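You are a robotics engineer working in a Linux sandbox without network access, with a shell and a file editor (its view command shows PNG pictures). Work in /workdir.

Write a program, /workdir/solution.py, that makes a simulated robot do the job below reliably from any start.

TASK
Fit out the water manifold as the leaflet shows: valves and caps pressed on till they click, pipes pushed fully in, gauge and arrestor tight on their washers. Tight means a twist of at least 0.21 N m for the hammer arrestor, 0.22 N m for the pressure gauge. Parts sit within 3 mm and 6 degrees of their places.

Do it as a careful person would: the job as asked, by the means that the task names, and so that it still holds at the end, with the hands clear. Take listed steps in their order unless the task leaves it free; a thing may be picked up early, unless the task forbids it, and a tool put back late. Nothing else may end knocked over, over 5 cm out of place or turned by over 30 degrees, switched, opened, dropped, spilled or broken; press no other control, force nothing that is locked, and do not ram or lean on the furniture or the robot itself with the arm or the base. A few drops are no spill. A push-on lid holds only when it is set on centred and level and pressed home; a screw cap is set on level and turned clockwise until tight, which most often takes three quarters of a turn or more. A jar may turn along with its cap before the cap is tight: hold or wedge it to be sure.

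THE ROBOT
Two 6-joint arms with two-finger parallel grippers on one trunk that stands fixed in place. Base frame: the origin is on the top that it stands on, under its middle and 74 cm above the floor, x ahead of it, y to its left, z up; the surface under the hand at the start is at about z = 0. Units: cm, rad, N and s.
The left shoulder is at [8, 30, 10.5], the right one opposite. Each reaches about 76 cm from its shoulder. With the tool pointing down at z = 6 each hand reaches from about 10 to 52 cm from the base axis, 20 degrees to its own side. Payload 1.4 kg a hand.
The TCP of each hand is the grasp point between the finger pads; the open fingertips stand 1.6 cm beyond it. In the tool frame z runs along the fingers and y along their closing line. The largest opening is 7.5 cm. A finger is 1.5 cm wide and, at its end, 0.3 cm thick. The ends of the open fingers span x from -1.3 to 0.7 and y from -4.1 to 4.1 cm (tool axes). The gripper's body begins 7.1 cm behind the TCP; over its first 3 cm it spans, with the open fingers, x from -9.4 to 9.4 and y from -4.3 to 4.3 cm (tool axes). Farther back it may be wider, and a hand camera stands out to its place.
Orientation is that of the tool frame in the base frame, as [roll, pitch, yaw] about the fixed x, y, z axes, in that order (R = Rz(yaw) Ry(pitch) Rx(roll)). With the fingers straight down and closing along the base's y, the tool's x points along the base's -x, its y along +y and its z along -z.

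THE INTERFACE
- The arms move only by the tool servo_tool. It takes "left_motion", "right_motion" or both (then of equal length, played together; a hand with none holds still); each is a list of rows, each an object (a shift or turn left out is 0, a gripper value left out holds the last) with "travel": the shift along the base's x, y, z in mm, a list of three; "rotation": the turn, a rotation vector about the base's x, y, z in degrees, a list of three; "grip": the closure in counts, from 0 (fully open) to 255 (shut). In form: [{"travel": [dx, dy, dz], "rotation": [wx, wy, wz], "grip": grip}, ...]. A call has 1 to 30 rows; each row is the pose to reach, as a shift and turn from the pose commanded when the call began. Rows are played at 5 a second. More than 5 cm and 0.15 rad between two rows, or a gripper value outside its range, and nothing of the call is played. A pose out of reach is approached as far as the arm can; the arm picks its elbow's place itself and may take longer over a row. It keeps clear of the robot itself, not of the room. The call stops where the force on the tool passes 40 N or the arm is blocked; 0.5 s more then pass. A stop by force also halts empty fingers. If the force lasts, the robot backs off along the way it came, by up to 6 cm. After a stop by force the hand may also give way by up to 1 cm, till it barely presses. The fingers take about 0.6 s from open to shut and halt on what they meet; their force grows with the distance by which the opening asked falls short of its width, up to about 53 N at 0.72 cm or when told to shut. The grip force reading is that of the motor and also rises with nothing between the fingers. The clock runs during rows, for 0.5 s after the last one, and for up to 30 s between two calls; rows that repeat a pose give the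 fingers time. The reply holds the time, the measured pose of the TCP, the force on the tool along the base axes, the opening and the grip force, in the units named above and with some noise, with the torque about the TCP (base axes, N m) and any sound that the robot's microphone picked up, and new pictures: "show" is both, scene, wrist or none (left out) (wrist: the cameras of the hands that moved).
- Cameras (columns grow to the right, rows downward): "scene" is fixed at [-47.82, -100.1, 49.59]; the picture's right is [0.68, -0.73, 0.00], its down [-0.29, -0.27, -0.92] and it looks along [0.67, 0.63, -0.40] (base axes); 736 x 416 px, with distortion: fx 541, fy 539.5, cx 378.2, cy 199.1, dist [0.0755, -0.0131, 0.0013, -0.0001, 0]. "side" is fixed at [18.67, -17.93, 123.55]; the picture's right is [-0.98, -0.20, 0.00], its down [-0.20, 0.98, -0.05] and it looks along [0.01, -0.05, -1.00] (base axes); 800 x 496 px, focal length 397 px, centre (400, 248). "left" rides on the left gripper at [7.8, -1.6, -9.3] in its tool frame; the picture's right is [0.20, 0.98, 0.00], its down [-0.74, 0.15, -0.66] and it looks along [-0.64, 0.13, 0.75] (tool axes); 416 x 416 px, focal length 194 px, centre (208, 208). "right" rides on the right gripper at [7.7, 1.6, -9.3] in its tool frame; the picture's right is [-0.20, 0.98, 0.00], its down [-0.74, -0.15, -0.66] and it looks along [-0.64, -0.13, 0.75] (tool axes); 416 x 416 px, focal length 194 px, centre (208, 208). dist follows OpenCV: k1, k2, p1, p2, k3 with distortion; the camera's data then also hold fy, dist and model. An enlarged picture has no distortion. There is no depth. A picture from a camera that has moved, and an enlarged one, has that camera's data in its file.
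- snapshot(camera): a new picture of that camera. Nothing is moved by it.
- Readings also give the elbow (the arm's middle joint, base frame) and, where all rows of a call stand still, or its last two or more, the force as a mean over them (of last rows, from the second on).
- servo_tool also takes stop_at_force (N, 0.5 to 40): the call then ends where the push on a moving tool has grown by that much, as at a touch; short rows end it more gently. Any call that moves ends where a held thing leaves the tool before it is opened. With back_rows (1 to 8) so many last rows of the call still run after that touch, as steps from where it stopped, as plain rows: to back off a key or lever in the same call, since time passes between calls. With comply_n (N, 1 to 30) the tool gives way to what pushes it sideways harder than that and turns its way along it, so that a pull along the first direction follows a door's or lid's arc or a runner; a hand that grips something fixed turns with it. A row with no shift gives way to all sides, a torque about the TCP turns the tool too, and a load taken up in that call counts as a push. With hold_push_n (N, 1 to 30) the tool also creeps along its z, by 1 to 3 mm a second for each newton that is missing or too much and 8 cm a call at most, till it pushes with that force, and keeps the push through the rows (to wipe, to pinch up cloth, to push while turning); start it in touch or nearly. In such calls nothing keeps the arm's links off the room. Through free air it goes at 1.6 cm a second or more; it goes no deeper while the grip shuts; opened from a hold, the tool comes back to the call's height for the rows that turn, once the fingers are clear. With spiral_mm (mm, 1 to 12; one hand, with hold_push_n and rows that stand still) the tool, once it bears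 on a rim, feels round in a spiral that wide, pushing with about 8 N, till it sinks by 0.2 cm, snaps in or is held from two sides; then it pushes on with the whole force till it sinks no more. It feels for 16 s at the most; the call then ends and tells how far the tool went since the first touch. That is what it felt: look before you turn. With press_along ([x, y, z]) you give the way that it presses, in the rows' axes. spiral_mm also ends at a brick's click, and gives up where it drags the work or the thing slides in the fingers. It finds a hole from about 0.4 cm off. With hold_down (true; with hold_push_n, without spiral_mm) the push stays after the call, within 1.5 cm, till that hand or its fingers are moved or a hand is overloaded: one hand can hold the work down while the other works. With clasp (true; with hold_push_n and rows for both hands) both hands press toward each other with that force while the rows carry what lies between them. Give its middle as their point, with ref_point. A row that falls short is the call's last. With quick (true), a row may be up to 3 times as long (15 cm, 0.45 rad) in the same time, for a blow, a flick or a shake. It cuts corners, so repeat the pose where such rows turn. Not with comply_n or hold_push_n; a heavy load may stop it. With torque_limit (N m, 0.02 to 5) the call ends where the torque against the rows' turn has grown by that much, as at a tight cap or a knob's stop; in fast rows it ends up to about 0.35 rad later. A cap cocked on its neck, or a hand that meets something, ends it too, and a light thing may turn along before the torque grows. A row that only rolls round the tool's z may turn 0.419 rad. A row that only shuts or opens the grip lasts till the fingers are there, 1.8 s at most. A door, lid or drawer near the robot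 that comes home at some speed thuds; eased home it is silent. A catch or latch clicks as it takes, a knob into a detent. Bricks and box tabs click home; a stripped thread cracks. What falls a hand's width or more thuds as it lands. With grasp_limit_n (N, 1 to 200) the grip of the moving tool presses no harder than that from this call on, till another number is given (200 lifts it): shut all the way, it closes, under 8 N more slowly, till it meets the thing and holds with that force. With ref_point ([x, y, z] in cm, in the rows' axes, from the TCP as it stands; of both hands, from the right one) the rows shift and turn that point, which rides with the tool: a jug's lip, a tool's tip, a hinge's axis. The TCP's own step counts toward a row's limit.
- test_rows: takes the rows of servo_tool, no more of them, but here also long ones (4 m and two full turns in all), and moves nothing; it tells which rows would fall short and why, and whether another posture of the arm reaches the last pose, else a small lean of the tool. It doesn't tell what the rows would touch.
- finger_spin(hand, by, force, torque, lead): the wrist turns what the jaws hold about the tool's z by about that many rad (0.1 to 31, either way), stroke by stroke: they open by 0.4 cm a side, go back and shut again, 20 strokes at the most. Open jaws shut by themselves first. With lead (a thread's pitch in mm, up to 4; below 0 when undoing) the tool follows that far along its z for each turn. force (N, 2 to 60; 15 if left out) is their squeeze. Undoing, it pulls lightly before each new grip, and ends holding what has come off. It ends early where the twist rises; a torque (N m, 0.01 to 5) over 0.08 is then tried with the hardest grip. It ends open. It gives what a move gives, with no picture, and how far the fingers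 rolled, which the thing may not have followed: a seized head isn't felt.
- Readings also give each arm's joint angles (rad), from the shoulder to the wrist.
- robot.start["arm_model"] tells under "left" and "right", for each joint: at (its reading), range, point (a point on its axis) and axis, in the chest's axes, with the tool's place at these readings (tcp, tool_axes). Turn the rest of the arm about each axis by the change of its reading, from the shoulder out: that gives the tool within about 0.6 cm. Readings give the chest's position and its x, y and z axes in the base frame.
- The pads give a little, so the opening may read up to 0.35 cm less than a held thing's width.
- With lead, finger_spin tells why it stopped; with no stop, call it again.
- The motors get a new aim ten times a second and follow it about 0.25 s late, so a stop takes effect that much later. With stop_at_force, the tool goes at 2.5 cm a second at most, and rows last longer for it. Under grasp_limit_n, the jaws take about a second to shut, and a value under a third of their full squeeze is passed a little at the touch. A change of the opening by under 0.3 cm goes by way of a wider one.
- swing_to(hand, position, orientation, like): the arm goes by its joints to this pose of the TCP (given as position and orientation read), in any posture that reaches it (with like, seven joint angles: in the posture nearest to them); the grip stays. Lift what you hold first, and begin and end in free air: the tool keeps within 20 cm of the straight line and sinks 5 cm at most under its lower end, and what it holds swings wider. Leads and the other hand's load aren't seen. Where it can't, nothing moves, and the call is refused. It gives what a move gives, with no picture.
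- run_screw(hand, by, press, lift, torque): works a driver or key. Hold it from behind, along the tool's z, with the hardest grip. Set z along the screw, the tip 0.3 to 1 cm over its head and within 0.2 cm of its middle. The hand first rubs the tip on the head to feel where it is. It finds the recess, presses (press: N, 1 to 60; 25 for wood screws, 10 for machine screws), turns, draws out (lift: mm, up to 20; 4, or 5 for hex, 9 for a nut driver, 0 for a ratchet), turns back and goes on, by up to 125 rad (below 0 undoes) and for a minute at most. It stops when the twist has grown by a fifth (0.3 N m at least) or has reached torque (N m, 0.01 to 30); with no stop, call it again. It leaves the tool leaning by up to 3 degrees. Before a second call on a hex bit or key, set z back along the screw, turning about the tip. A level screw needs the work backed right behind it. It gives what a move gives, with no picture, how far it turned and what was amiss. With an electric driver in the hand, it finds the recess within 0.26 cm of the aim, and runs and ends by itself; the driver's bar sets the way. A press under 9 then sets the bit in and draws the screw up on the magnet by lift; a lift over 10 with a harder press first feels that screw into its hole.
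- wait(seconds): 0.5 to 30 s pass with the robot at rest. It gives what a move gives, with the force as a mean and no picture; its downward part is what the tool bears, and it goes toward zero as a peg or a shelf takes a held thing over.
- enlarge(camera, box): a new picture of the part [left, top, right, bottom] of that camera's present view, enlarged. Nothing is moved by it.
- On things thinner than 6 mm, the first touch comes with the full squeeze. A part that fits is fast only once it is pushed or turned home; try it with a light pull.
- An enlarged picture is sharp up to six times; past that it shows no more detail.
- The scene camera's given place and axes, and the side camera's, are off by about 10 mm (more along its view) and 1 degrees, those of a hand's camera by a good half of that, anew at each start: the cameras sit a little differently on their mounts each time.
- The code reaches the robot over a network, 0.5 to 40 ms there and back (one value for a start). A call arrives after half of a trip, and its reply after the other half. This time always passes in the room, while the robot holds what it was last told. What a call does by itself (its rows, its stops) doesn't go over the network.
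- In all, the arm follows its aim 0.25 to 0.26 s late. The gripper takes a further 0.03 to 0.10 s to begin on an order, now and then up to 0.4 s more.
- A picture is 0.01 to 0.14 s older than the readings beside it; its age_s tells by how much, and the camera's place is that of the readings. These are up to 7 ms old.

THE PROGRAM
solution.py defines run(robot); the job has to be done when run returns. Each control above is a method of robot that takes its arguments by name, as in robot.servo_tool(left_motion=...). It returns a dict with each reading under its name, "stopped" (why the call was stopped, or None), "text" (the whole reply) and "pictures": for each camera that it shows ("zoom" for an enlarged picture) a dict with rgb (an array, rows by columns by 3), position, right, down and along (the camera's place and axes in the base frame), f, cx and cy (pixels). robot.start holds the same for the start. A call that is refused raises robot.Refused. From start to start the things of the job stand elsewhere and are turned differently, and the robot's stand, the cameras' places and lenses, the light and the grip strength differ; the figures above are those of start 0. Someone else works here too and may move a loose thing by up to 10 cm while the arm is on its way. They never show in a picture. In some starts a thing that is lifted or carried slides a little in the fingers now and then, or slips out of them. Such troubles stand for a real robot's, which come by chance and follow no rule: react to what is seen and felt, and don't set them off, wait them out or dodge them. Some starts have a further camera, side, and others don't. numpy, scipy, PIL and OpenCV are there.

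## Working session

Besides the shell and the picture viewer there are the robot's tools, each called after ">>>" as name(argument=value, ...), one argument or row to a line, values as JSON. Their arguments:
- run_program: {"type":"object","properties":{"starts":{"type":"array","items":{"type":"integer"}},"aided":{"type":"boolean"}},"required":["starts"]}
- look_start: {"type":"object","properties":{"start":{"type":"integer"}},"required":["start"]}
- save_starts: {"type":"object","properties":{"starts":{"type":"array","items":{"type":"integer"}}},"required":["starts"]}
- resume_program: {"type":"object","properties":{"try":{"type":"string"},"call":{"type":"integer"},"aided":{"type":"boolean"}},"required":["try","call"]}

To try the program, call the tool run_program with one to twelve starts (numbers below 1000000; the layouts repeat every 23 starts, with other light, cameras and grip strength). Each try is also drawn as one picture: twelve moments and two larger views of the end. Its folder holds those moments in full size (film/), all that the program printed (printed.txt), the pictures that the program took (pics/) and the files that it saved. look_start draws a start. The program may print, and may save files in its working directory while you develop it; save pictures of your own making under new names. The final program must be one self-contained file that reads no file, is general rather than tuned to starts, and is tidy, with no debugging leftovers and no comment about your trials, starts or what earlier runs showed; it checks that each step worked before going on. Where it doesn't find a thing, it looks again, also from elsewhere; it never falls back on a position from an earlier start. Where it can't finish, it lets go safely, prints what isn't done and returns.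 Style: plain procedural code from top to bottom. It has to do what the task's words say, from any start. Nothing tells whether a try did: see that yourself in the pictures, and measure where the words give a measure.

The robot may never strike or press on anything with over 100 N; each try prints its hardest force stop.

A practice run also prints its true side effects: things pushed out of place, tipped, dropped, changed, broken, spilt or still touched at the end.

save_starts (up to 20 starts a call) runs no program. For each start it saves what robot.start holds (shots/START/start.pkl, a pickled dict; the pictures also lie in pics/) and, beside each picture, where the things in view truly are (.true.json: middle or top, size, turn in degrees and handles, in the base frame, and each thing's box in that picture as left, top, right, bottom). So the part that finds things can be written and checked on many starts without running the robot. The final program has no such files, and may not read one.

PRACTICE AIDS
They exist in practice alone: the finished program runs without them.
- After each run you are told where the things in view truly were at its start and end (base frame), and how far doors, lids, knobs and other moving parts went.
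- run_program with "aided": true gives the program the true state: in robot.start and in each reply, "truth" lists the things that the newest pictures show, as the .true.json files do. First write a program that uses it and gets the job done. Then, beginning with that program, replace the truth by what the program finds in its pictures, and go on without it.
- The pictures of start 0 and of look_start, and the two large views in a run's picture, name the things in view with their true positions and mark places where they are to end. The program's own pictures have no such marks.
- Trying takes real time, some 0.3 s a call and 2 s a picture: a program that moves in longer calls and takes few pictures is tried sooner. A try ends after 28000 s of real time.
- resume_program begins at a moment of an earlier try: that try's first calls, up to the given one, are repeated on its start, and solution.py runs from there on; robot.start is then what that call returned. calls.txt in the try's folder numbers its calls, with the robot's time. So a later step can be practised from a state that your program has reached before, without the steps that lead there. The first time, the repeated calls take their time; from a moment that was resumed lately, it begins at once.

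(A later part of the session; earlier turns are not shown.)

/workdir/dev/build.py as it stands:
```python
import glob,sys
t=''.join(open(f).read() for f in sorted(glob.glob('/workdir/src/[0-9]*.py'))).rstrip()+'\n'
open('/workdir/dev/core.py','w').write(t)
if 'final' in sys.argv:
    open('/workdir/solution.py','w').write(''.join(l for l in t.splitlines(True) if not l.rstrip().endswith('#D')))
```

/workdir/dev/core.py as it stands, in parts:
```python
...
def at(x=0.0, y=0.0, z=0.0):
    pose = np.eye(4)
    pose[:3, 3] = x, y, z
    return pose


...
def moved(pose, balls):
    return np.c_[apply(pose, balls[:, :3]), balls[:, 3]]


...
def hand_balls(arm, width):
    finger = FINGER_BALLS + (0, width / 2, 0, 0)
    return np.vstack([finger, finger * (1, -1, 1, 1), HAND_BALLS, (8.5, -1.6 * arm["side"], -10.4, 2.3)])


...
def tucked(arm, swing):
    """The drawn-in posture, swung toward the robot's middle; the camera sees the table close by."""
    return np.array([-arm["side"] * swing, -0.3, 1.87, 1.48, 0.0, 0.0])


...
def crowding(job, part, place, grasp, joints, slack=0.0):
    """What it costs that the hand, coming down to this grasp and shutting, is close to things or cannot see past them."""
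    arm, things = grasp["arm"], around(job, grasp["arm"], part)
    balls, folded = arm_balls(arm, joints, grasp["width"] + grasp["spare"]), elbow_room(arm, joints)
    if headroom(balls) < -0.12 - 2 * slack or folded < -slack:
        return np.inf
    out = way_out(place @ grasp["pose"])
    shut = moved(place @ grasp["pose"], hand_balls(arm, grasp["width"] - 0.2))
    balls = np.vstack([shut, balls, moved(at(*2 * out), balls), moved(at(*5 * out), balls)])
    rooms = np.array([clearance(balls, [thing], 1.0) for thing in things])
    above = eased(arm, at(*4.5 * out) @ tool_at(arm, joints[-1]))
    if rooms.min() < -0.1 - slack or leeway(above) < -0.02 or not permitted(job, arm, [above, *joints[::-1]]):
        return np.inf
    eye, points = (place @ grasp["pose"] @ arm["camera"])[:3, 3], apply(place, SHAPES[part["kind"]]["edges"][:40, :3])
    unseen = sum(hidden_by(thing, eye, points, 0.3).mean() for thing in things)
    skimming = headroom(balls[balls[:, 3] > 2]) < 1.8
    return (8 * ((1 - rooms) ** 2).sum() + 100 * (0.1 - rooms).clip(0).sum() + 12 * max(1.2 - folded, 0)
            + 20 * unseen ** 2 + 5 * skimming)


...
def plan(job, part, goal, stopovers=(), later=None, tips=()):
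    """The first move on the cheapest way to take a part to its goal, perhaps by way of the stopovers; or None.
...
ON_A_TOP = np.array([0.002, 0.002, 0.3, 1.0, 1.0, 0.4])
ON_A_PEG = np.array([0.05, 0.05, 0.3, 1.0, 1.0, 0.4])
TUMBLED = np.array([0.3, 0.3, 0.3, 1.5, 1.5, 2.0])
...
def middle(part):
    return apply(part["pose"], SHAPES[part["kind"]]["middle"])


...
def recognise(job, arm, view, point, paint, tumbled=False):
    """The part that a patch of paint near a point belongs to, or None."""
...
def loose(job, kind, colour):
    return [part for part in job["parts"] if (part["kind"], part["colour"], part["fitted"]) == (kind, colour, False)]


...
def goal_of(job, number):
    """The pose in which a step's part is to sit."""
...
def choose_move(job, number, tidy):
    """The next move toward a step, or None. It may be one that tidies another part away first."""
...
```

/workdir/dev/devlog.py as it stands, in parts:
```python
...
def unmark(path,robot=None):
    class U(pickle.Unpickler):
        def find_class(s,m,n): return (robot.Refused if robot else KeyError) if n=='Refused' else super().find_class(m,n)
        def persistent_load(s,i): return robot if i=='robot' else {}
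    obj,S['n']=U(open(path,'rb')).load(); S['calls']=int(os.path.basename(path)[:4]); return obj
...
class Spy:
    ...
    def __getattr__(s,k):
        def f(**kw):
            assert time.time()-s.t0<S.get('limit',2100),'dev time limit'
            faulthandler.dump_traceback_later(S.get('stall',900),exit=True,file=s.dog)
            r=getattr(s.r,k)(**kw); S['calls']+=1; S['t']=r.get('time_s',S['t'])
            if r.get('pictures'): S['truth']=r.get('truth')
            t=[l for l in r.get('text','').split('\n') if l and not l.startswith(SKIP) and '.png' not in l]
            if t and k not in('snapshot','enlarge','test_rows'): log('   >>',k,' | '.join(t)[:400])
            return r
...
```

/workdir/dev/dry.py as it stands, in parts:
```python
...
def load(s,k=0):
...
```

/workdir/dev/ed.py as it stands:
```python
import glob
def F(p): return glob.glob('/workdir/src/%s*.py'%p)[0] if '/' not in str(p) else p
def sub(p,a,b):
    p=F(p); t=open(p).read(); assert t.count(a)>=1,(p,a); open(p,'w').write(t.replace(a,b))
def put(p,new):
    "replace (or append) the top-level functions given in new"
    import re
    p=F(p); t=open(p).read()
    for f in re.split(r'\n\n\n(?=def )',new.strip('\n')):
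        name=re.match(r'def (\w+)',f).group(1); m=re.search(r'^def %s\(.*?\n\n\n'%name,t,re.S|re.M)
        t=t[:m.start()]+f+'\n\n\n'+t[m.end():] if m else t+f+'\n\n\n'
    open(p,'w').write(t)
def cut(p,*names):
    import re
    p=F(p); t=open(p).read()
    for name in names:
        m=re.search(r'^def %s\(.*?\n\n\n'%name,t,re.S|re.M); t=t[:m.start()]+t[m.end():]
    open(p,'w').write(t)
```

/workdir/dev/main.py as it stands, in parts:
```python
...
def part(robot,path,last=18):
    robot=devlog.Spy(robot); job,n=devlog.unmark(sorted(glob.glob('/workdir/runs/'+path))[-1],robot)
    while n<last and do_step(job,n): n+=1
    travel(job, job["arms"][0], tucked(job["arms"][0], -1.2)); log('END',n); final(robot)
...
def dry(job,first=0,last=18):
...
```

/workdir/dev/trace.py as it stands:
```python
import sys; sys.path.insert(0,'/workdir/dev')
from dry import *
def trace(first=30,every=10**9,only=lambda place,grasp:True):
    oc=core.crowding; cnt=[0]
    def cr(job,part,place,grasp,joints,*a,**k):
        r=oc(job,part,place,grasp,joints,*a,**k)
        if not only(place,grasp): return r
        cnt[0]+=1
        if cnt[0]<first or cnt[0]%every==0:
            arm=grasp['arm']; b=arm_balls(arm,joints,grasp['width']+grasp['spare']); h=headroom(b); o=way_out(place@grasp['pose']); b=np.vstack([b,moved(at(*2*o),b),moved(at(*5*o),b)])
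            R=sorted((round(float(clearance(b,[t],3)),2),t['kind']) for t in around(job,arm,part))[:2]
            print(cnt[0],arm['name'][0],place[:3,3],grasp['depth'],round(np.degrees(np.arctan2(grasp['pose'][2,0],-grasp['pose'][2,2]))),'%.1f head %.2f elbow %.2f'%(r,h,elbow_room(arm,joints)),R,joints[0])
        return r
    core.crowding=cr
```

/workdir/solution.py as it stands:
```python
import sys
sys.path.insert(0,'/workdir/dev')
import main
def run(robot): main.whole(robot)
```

```bash
cd /workdir && pkill -f dev/dry; sed -i "s/S.get('limit',2100)/S.get('limit',3400)/" dev/devlog.py; cat > /tmp/t3.py <<'E'
import sys; sys.path.insert(0,'/workdir/dev')
from dry import *
import pickle
for d in sorted(glob.glob('/workdir/runs/030*'))+sorted(glob.glob('/workdir/runs/025*')):
  o=[]
  for f in sorted(glob.glob(d+'/marks/*rec*.pkl'))[:140]:
    (job,name,point,paint)=devlog.unmark(f)
    if paint!='green': continue
    view=pickle.load(open(d+'/views/%s.pkl'%f[-8:-4],'rb')); arm=[a for a in job['arms'] if a['name']==name][0]
    for a in job['arms']: a.setdefault('berth',tucked(a,-1.2)); a.setdefault('pedestal',a['stand'])
    job.setdefault('fallen',set())
    p=recognise(job,arm,view,point,paint)
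    o.append('%s:%s'%(f[-7:-4],'z%.1f t%.0f'%(middle(p)[2],np.degrees(np.arccos(abs(p['pose'][2,2])))) if p else '-'))
  print(d[-7:],*o[:9],flush=True)
E
timeout 250 python /tmp/t3.py
```

```text
start46 058:z1.6 t1 059:z1.6 t0 081:-
start49 061:z1.5 t1 062:z1.7 t0 250:-
start55 057:z1.7 t0 058:- 065:- 125:- 133:z1.4 t4 146:z1.8 t4 148:- 153:z1.3 t8
start64 050:- 059:z1.5 t1 060:z1.6 t0 289:- 350:- 380:- 381:- 382:- 383:-
start23 047:- 062:z1.7 t1 063:z1.7 t0
start26 049:- 050:- 051:- 061:z1.6 t1 062:z1.8 t0 091:- 350:- 362:- 373:-
start28 065:z1.6 t1 066:z1.7 t0 353:- 368:- 369:- 370:- 371:- 372:- 373:-
start32 055:z1.8 t0 061:- 079:- 102:- 134:z1.2 t5 144:- 145:- 146:- 156:-
start37 065:z1.5 t1 066:z1.4 t0 094:- 147:- 152:- 224:- 230:- 237:- 238:-
start38 071:z1.5 t1 072:z1.5 t0
start39 060:z1.6 t1 061:z1.6 t1 112:- 117:- 118:- 119:- 120:z0.6 t4 129:- 130:z2.0 t1
start41 060:z1.5 t0 061:z1.6 t0 074:- 085:- 111:- 125:- 130:- 136:- 143:-
start42 058:z1.6 t0 059:z1.7 t1 111:- 112:z0.2 t3 113:z0.2 t4 126:z1.8 t5 139:z1.8 t5 140:- 153:z-0.1 t4
start43 039:z1.6 t0 048:z1.7 t0 074:- 075:- 087:-
start44 068:z1.7 t1 069:z1.7 t0 119:- 165:- 166:- 167:- 176:- 177:- 185:-
start45 057:z1.5 t1 058:z1.5 t0 082:- 091:- 092:- 095:- 099:- 103:- 104:-
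```

```bash
cd /workdir && W=190 dev/lg 025_start42 300 420 'follow|fix|calibrate|guess|plan|travel' | head -30;  awk '/STEP 1 /{f=1} /STEP 2 /{f=0} f' runs/025_start39/log.txt | grep -Ev 'follow|fix|calibrate|guess|plan|travel' | sed -E 's/ +/ /g' | cut -c1-170 | tail -18
cat >> /tmp/t3.py <<'E'
E
sed -i 's/^import pickle/import pickle\ncore.ON_A_PEG[:2]=0.15/; s/^  o=\[\]/  o=[]\n  if d[-2:] not in ("55","32","39","42","37","46","41"): continue/' /tmp/t3.py; timeout 250 python /tmp/t3.py
```

```text
 301 237.5 check_place washer 120 0.33 0.967 [-0.02 0.01 0. -0.02 0.03 0.03] [-8.75 -39.58 1.46]
 304 241.2 check_place washer 121 0.359 0.711 [-0.02 0.03 -0. -0.19 0.94 0.03] [-8.94 -38.64 1.49]
 304 241.2 close_in [-0.85 0.07 0.5] [-0.3 0. 2.]
 307 244.7 check_place washer 122 0.35 0.422 [-0.02 0.02 0. 0.06 -0.23 -0.05] [-8.88 -38.86 1.43]
 307 244.7 close_in [0.67 -0.01 -0.56] [0. -0.1 1.5]
 310 248.2 check_place washer 123 0.491 -0.297 [0. 0. -0. -3.57 -18.79 -0.18] [-12.45 -57.65 1.26]
 312 250.0 check_place washer 124 0.376 0.963 [0.01 0. -0. 0.21 -0.73 -0.02] [-8.67 -39.6 1.41]
 312 250.0 STEP 1 washer -21.5
 320 250.0 MOVE washer right 3.2 32.69 True [-8.67 -39.6 1.66] [-0.43 0.95 1.05 0.31 -0.12 -0.03]
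 326 256.7 check_place washer 128 0.349 0.959 [-0.05 -0. 0. -0.37 -0.02 0.04] [-9.04 -39.62 1.46]
 329 260.3 check_place washer 129 0.299 0.964 [-0.04 0. 0. -0.03 -0.05 -0.04] [-9.08 -39.67 1.42]
 329 260.3 close_in [-0.53 0.37 -0.39] [-4.4 2.3 1.9]
 332 263.6 check_place washer 130 0.388 0.807 [-0.02 0.01 -0. -0.36 0.63 0.04] [-9.44 -39.04 1.46]
 332 263.6 close_in [-1.33 -0.15 0.53] [0.2 0.8 3.7]
 335 266.9 check_place washer 131 0.31 0.966 [-0.04 -0.02 0. 0.42 -0.66 0.05] [-9.02 -39.7 1.51]
 335 266.9 close_in [-0.51 0.05 -0.92] [1.6 -1.1 -0.9]
 338 270.3 check_place washer 132 0.333 0.685 [0.04 0.02 -0. -0.14 1.14 -0.] [-9.16 -38.56 1.51]
 338 270.3 close_in [-1.24 -0.34 0.32] [-6. 4.1 2.1]
 340 272.1 check_place washer 133 0.295 0.966 [-0.03 -0.01 0. 0.39 -0.99 -0.04] [-8.78 -39.55 1.47]
 340 272.1 STEP 1 washer -21.5
 348 272.1 MOVE washer right 3.2 35.635 True [-8.78 -39.55 1.72] [-0.33 0.98 0.98 0.38 0.36 0.39]
 352 279.1 check_place washer 135 0.339 0.966 [-0.02 0.03 -0. -0.21 -0.1 -0.02] [-8.98 -39.65 1.45]
 355 282.6 check_place washer 136 0.587 -0.119 [-0. 0. -0. -8.92 -53.22 1.13] [-17.91 -92.86 2.58]
 357 284.4 check_place washer 137 0.325 0.964 [-0.04 0.01 0. -0.2 -0.12 0.03] [-9.19 -39.77 1.48]
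 357 284.4 STEP 1 washer -21.5
 365 284.4 MOVE washer right 3.2 38.036 True [-9.19 -39.77 1.73] [-0.34 0.98 0.98 0.38 0.35 0.38]
 371 291.3 check_place washer 141 0.345 0.96 [-0.03 0.02 -0. -0.1 -0. -0.07] [-9.29 -39.77 1.41]
 374 294.9 check_place washer 142 0.547 0.09 [0.04 0.05 -0. 0.07 1.45 0.04] [-9.22 -38.32 1.45]
 374 294.9 close_in [-0.6 -0.13 1.31] [-0.1 0.4 1.8]
 377 298.7 check_place washer 143 0.499 0.499 [0.06 0.05 -0. 0.29 0.13 0.08] [-8.93 -38.19 1.53]
 336 267.2 MOVE washer right 3.2 25.324 True [ -8.77 -39.57 1.88] [-0.46 1.1 0.63 0.72 -0.27 -0.39]
 342 276.3 check_place washer 165 0.497 0.971 [ 0.02 0.01 -0. 0.38 -0.6 0.03] [ -8.39 -40.17 1.66]
 345 280.3 check_place washer 166 0.495 0.849 [ 0. 0.01 -0. -0.02 -0.03 0.09] [ -8.42 -40.21 1.75]
 345 280.3 close_in [-0.44 0.02 0.02] [ 4.3 -1.4 0.9]
 348 284.1 check_place washer 167 0.485 0.9 [ 0. 0.01 -0. -0.05 0.11 -0.02] [ -8.47 -40.1 1.73]
 348 284.1 close_in [0.18 0.24 0.19] [ 9.3 -4.8 1.2]
 349 285.5 shut 2.99
 351 287.4 check_hold washer 168 0.256 0.364 SLID [ 2.37 -1.29 -1.97 0.1 -0.01 0.05] [ 0.07 -0.01 1.04] 2.99
 353 291.3 check_hold washer 169 0.344 0.361 [0.05 1.8 0.09 0.04 0. 0.01] [ 0.11 -0.01 1.05] 2.99
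 354 291.3 SIGHT washer [ 0.34 -0.16 3.86] [ 1.13 0.79 -0.14] drift [0. 0. 0.] [ 4.5 -1.1 1.4]
 357 295.7 check_hold washer 171 0.384 0.403 [ 0.05 -1.54 -0.16 -0.03 -0. -0.02] [ 0.08 -0.02 1.04] 2.99
 358 295.7 SIGHT washer [-0.03 -0.05 1.28] [-2.15 -0.72 -0.44] drift [-0.16 -0.1 -0.03] [0.6 0.7 1.9]
 359 297.6 push 0.5 [-0.06 -0.07 0.75] [-0.78 -0.02 -0.23] [-4.6 1.5 -1.8]
 360 299.1 push 0.5 [-0.05 -0.07 0.72] [-0.78 -0.02 -0.23] [-1. 1.2 3.6]
 361 300.6 push 1.0 [-0.01 -0.06 0.72] [-0.89 -0.07 -0.23] [-0.4 0.3 4.5]
 363 301.9 check_hold washer 173 0.277 0.459 SLID [ 0.2 -2.64 -0.36 -0.4 -0.04 0.53] [-0.33 -0.05 1.56] 2.99
 364 301.9 SIGHT washer [ 0.69 -0.06 0.62] [-3.54 -1.21 -0.13] drift [-0.08 -0.09 0.05] [2.1 0.5 0.2]
 368 306.9 IN PLACE washer 175 0.583 0.583 0.639 [ 0.03 0.07 0. -0.01 -0.02 -0.04]
start46 058:z1.6 t1 059:z1.6 t0 081:-
start55 057:z1.7 t0 058:- 065:- 125:- 133:z1.3 t7 146:z1.8 t12 148:- 153:z1.6 t11
start32 055:z1.8 t0 061:- 079:- 102:- 134:z1.2 t7 144:z-0.2 t17 145:- 146:- 156:z0.7 t8
start37 065:z1.5 t1 066:z1.4 t0 094:- 147:- 152:- 224:- 230:- 237:- 238:-
start39 060:z1.6 t1 061:z1.6 t1 112:- 117:z0.3 t2 118:- 119:- 120:z1.9 t5 129:- 130:z1.9 t2
start41 060:z1.5 t1 061:z1.6 t0 074:- 085:- 111:- 125:- 130:- 136:- 143:-
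start42 058:z1.6 t0 059:z1.7 t1 111:- 112:z1.7 t4 113:z0.2 t4 126:z1.8 t5 139:z1.8 t5 140:- 153:z0.3 t12
```

```bash
cd /workdir && python dev/show.py 025_start42 112r 120 121 129 && cp v/a.png v/b.png && python dev/show.py 025_start32 134r 144r 156r 061r && python -c "
import cv2,numpy as np
cv2.imwrite('v/a.png',np.vstack([cv2.imread('v/b.png'),cv2.imread('v/a.png')]))"
```

```text
(no output)
```

View /workdir/v/a.png

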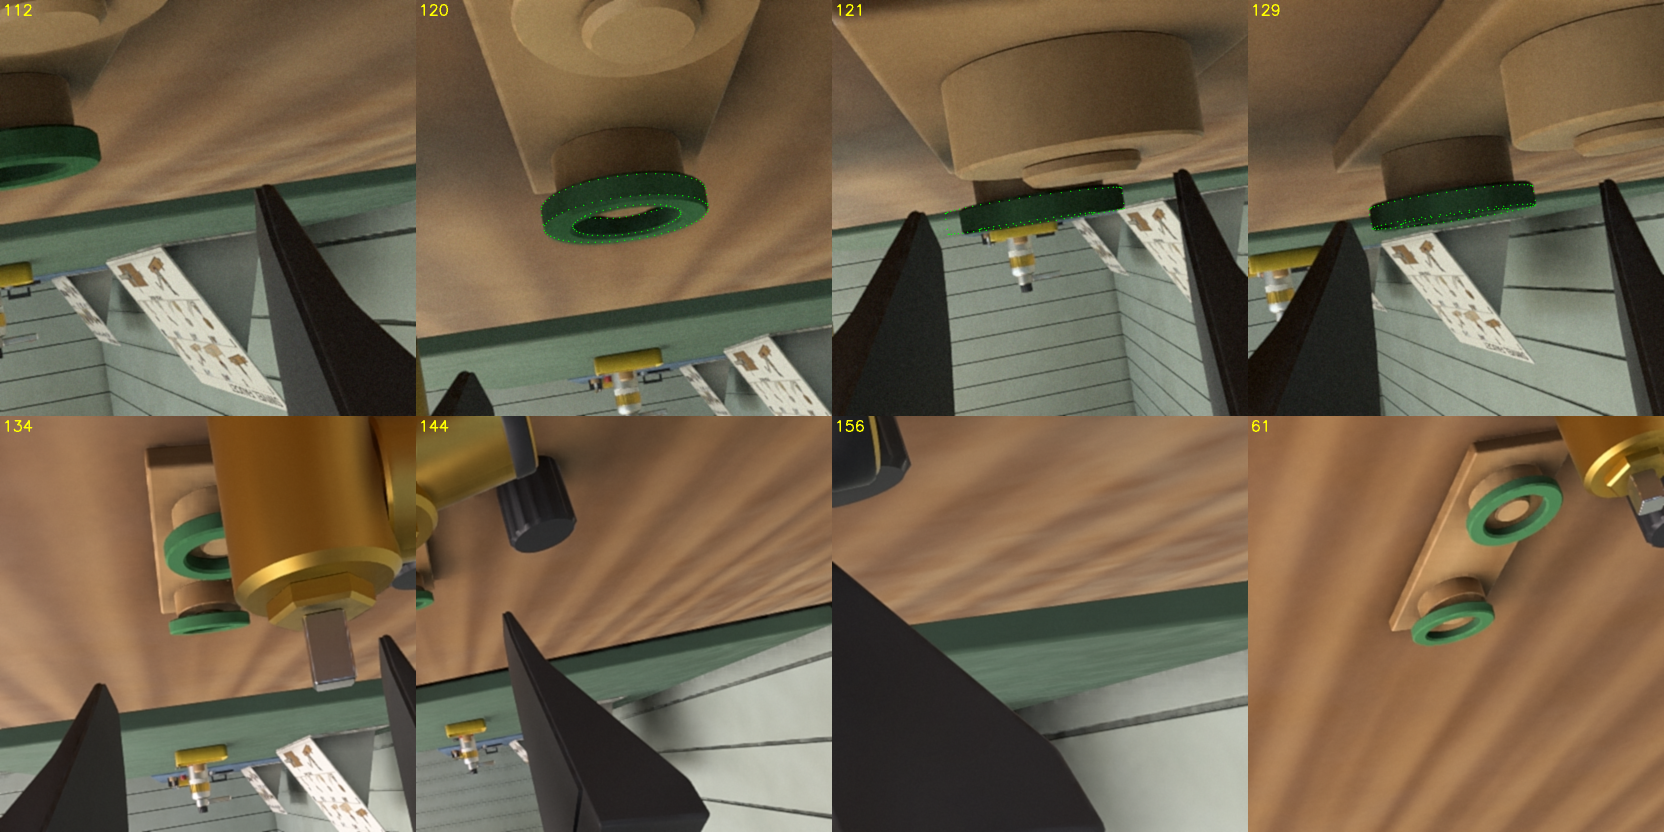

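```bash
cd /workdir && sed -i 's/^ON_A_PEG = np.array(\[0.05, 0.05,/ON_A_PEG = np.array([0.13, 0.13,/' src/68*.py && python dev/build.py && cat > /tmp/t2.py <<'E'
import sys; sys.path.insert(0,'/workdir/dev')
from trace import *
job=load('030_start55',3)
devlog.S['echo']=1
print(main.dry(dict(job,parts=[p for p in job['parts'] if not p['fitted']]+[dict(kind='washer',colour='',pose=at(-30,-20),fitted=False)][:0]),1,1))
for k in range(3):
    m=choose_move(job,1,True); print('MOVE',m and (m['part']['kind'],m['total'],m['final'],m['depth'],round(np.degrees(np.arctan2(m['pose'][2,0],-m['pose'][2,2])))))
    if not m or m['final']: break
    m['part']['pose']=m['end']
E
timeout 280 python /tmp/t2.py | grep -E "MOVE|CLEAR|washer" | uniq | cut -c1-200 & timeout 280 python dev/dry.py 6:12 L3; wait
```

```text
MOVE None
L3 6:r5(13s) 7:r2(10s) 8:r6(9s) 9:r9r(11s) 10:[H12]r(21s) 11:l10(9s)
```

```bash
cd /workdir && cat > /tmp/t2.py <<'E'
import sys; sys.path.insert(0,'/workdir/dev')
from trace import *
job=load('030_start55',3)
p=loose(job,'washer','')[0]; trace(20)
print(plan(job,p,goal_of(job,1)) is None)
E
timeout 300 python /tmp/t2.py
```

```text
1 r [ -9.07 -40.07   1.57] 1.0 -60 5.0 head 0.76 elbow 2.00 [(3.0, 'arrestor'), (3.0, 'backdrop')] [-0.4   1.05  0.85  0.48  0.07  0.16]
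2 r [  0.   -21.5    5.45] 1.0 -60 inf head 1.73 elbow 2.00 [(-2.91, 'valve'), (0.04, 'manifold')] [-0.16  0.43  1.9  -0.15 -0.16 -0.05]
3 r [  0.   -21.5    5.45] 1.0 -60 inf head 1.73 elbow 2.00 [(-0.44, 'valve'), (0.2, 'manifold')] [-0.08  0.43  1.9  -0.15  0.15  0.13]
4 r [ -9.07 -40.07   1.57] 1.0 -60 5.0 head 0.58 elbow 2.00 [(3.0, 'arrestor'), (3.0, 'backdrop')] [-0.46  1.06  0.85  0.47 -0.21 -0.01]
5 r [ -9.07 -40.07   1.57] 1.42 -60 5.0 head 1.04 elbow 2.00 [(3.0, 'arrestor'), (3.0, 'backdrop')] [-0.4   1.03  0.88  0.47  0.07  0.16]
6 r [  0.   -21.5    5.45] 1.42 -60 inf head 1.94 elbow 2.00 [(-2.8, 'valve'), (0.16, 'manifold')] [-0.17  0.42  1.92 -0.15 -0.16 -0.05]
7 r [  0.   -21.5    5.45] 1.42 -60 inf head 1.94 elbow 2.00 [(-0.2, 'valve'), (0.14, 'manifold')] [-0.08  0.42  1.92 -0.15  0.15  0.13]
8 r [ -9.07 -40.07   1.57] 1.42 -60 5.0 head 0.85 elbow 2.00 [(3.0, 'arrestor'), (3.0, 'backdrop')] [-0.46  1.03  0.88  0.46 -0.21 -0.01]
9 r [ -9.07 -40.07   1.57] 1.42 -60 5.6 head 1.02 elbow 2.00 [(0.73, 'manifold'), (2.53, 'cap')] [-0.34  1.12  0.69  0.63  0.34  0.35]
10 r [  0.   -21.5    5.45] 1.42 -60 inf head 1.94 elbow 2.00 [(-2.42, 'valve'), (0.48, 'manifold')] [-0.25  0.46  1.84 -0.06 -0.45 -0.24]
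11 r [  0.   -21.5    5.45] 1.0 -60 inf head 1.73 elbow 2.00 [(-2.64, 'valve'), (0.42, 'manifold')] [-0.24  0.47  1.83 -0.06 -0.45 -0.23]
12 r [  0.   -21.5    5.45] 1.0 -60 inf head 1.73 elbow 2.00 [(-1.92, 'manifold'), (3.0, 'arrestor')] [-0.    0.47  1.83 -0.06  0.44  0.31]
13 r [  0.   -21.5    5.45] 1.0 -60 inf head 1.74 elbow 2.00 [(0.09, 'manifold'), (0.95, 'valve')] [-0.3   0.55  1.67  0.14 -0.71 -0.47]
14 r [  0.   -21.5    5.45] 1.0 -60 inf head 1.73 elbow 2.00 [(-2.1, 'manifold'), (3.0, 'arrestor')] [0.06 0.55 1.67 0.15 0.7  0.55]
15 r [  0.   -21.5    5.45] 1.0 -60 inf head 1.74 elbow 2.00 [(-0.07, 'manifold'), (1.95, 'cap')] [-0.34  0.69  1.39  0.52 -0.92 -0.79]
16 r [  0.   -21.5    5.45] 1.0 -60 inf head 1.74 elbow 2.00 [(0.23, 'manifold'), (2.58, 'valve')] [0.1  0.68 1.4  0.52 0.9  0.87]
17 r [  0.   -21.5    5.45] 1.0 -60 inf head 1.74 elbow 2.00 [(-1.13, 'valve'), (0.2, 'manifold')] [0.12 0.95 0.89 1.14 1.03 1.31]
18 r [  0.   -21.5    5.45] 1.0 -60 inf head 1.74 elbow 2.00 [(0.06, 'manifold'), (3.0, 'arrestor')] [-0.36  0.96  0.87  1.15 -1.04 -1.24]
19 r [ -9.07 -40.07   1.57] 1.42 -60 5.0 head 0.48 elbow 2.00 [(3.0, 'arrestor'), (3.0, 'backdrop')] [-0.52  1.14  0.68  0.6  -0.48 -0.2 ]
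True
```

```bash
cd /workdir && python - <<'E'
import sys; sys.path.insert(0,'/workdir/dev')
from ed import *
sub(65,'''    shut = moved(place @ grasp["pose"], hand_balls(arm, grasp["width"] - 0.2))
''','''    # A washer falls the last of its way, so the shut fingers stay higher with it.
    shut = moved(at(z=0.7 * (part["kind"] == "washer")) @ place @ grasp["pose"], hand_balls(arm, grasp["width"] - 0.2))
''')
E
python dev/build.py; cat > /tmp/t2.py <<'E'
import sys; sys.path.insert(0,'/workdir/dev')
from trace import *
job=load('030_start55',3)
devlog.S['echo']=1
for k in range(3):
    m=choose_move(job,1,True); print('MOVE',m and (m['part']['kind'],m['total'],m['final'],m['depth'],round(np.degrees(np.arctan2(m['pose'][2,0],-m['pose'][2,2])))))
    if not m or m['final']: break
    m['part']['pose']=m['end']
E
timeout 280 python /tmp/t2.py | grep -E "MOVE|CLEAR|washer" | uniq | cut -c1-200 & timeout 200 python dev/dry.py 0:10 L1 L20; wait
```

```text
plan washer 180 26 [40.23] right 3.2 [ 7.79 18.48] [-0.4   1.03  0.88  0.47  0.07  0.16 -0.31  0.54  1.68  0.15 -0.71 -0.47]
plan washer 1484 26 [40.23   inf   inf   inf] right 3.2 [ 7.79 18.48] [-0.4   1.03  0.88  0.47  0.07  0.16 -0.31  0.54  1.68  0.15 -0.71 -0.47]
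plan washer 180 26 [38.61] right 3.2 [ 7.79 16.85] [-0.4   1.03  0.88  0.47  0.07  0.16 -0.25  0.46  1.84 -0.06 -0.45 -0.24]
plan washer 1484 26 [38.61   inf   inf   inf] right 3.2 [ 7.79 16.85] [-0.4   1.03  0.88  0.47  0.07  0.16 -0.25  0.46  1.84 -0.06 -0.45 -0.24]
plan washer 180 26 [40.23] right 3.2 [ 7.79 18.48] [-0.4   1.03  0.88  0.47  0.07  0.16 -0.31  0.54  1.68  0.15 -0.71 -0.47]
plan washer 1484 26 [40.23   inf   inf   inf] right 3.2 [ 7.79 18.48] [-0.4   1.03  0.88  0.47  0.07  0.16 -0.31  0.54  1.68  0.15 -0.71 -0.47]
MOVE ('washer', np.float64(40.23349940965138), True, 1.42, -60)
L1 0:r13(14s) 1:r13(9s) 4:r6 5:r6 6:r5 7:r2 8:r8r 9:r18r
L20 0:r20l(71s) 1:r13(12s) 4:l6 5:r6 6:r5 7:r3 8:r9r 9:r9r
```

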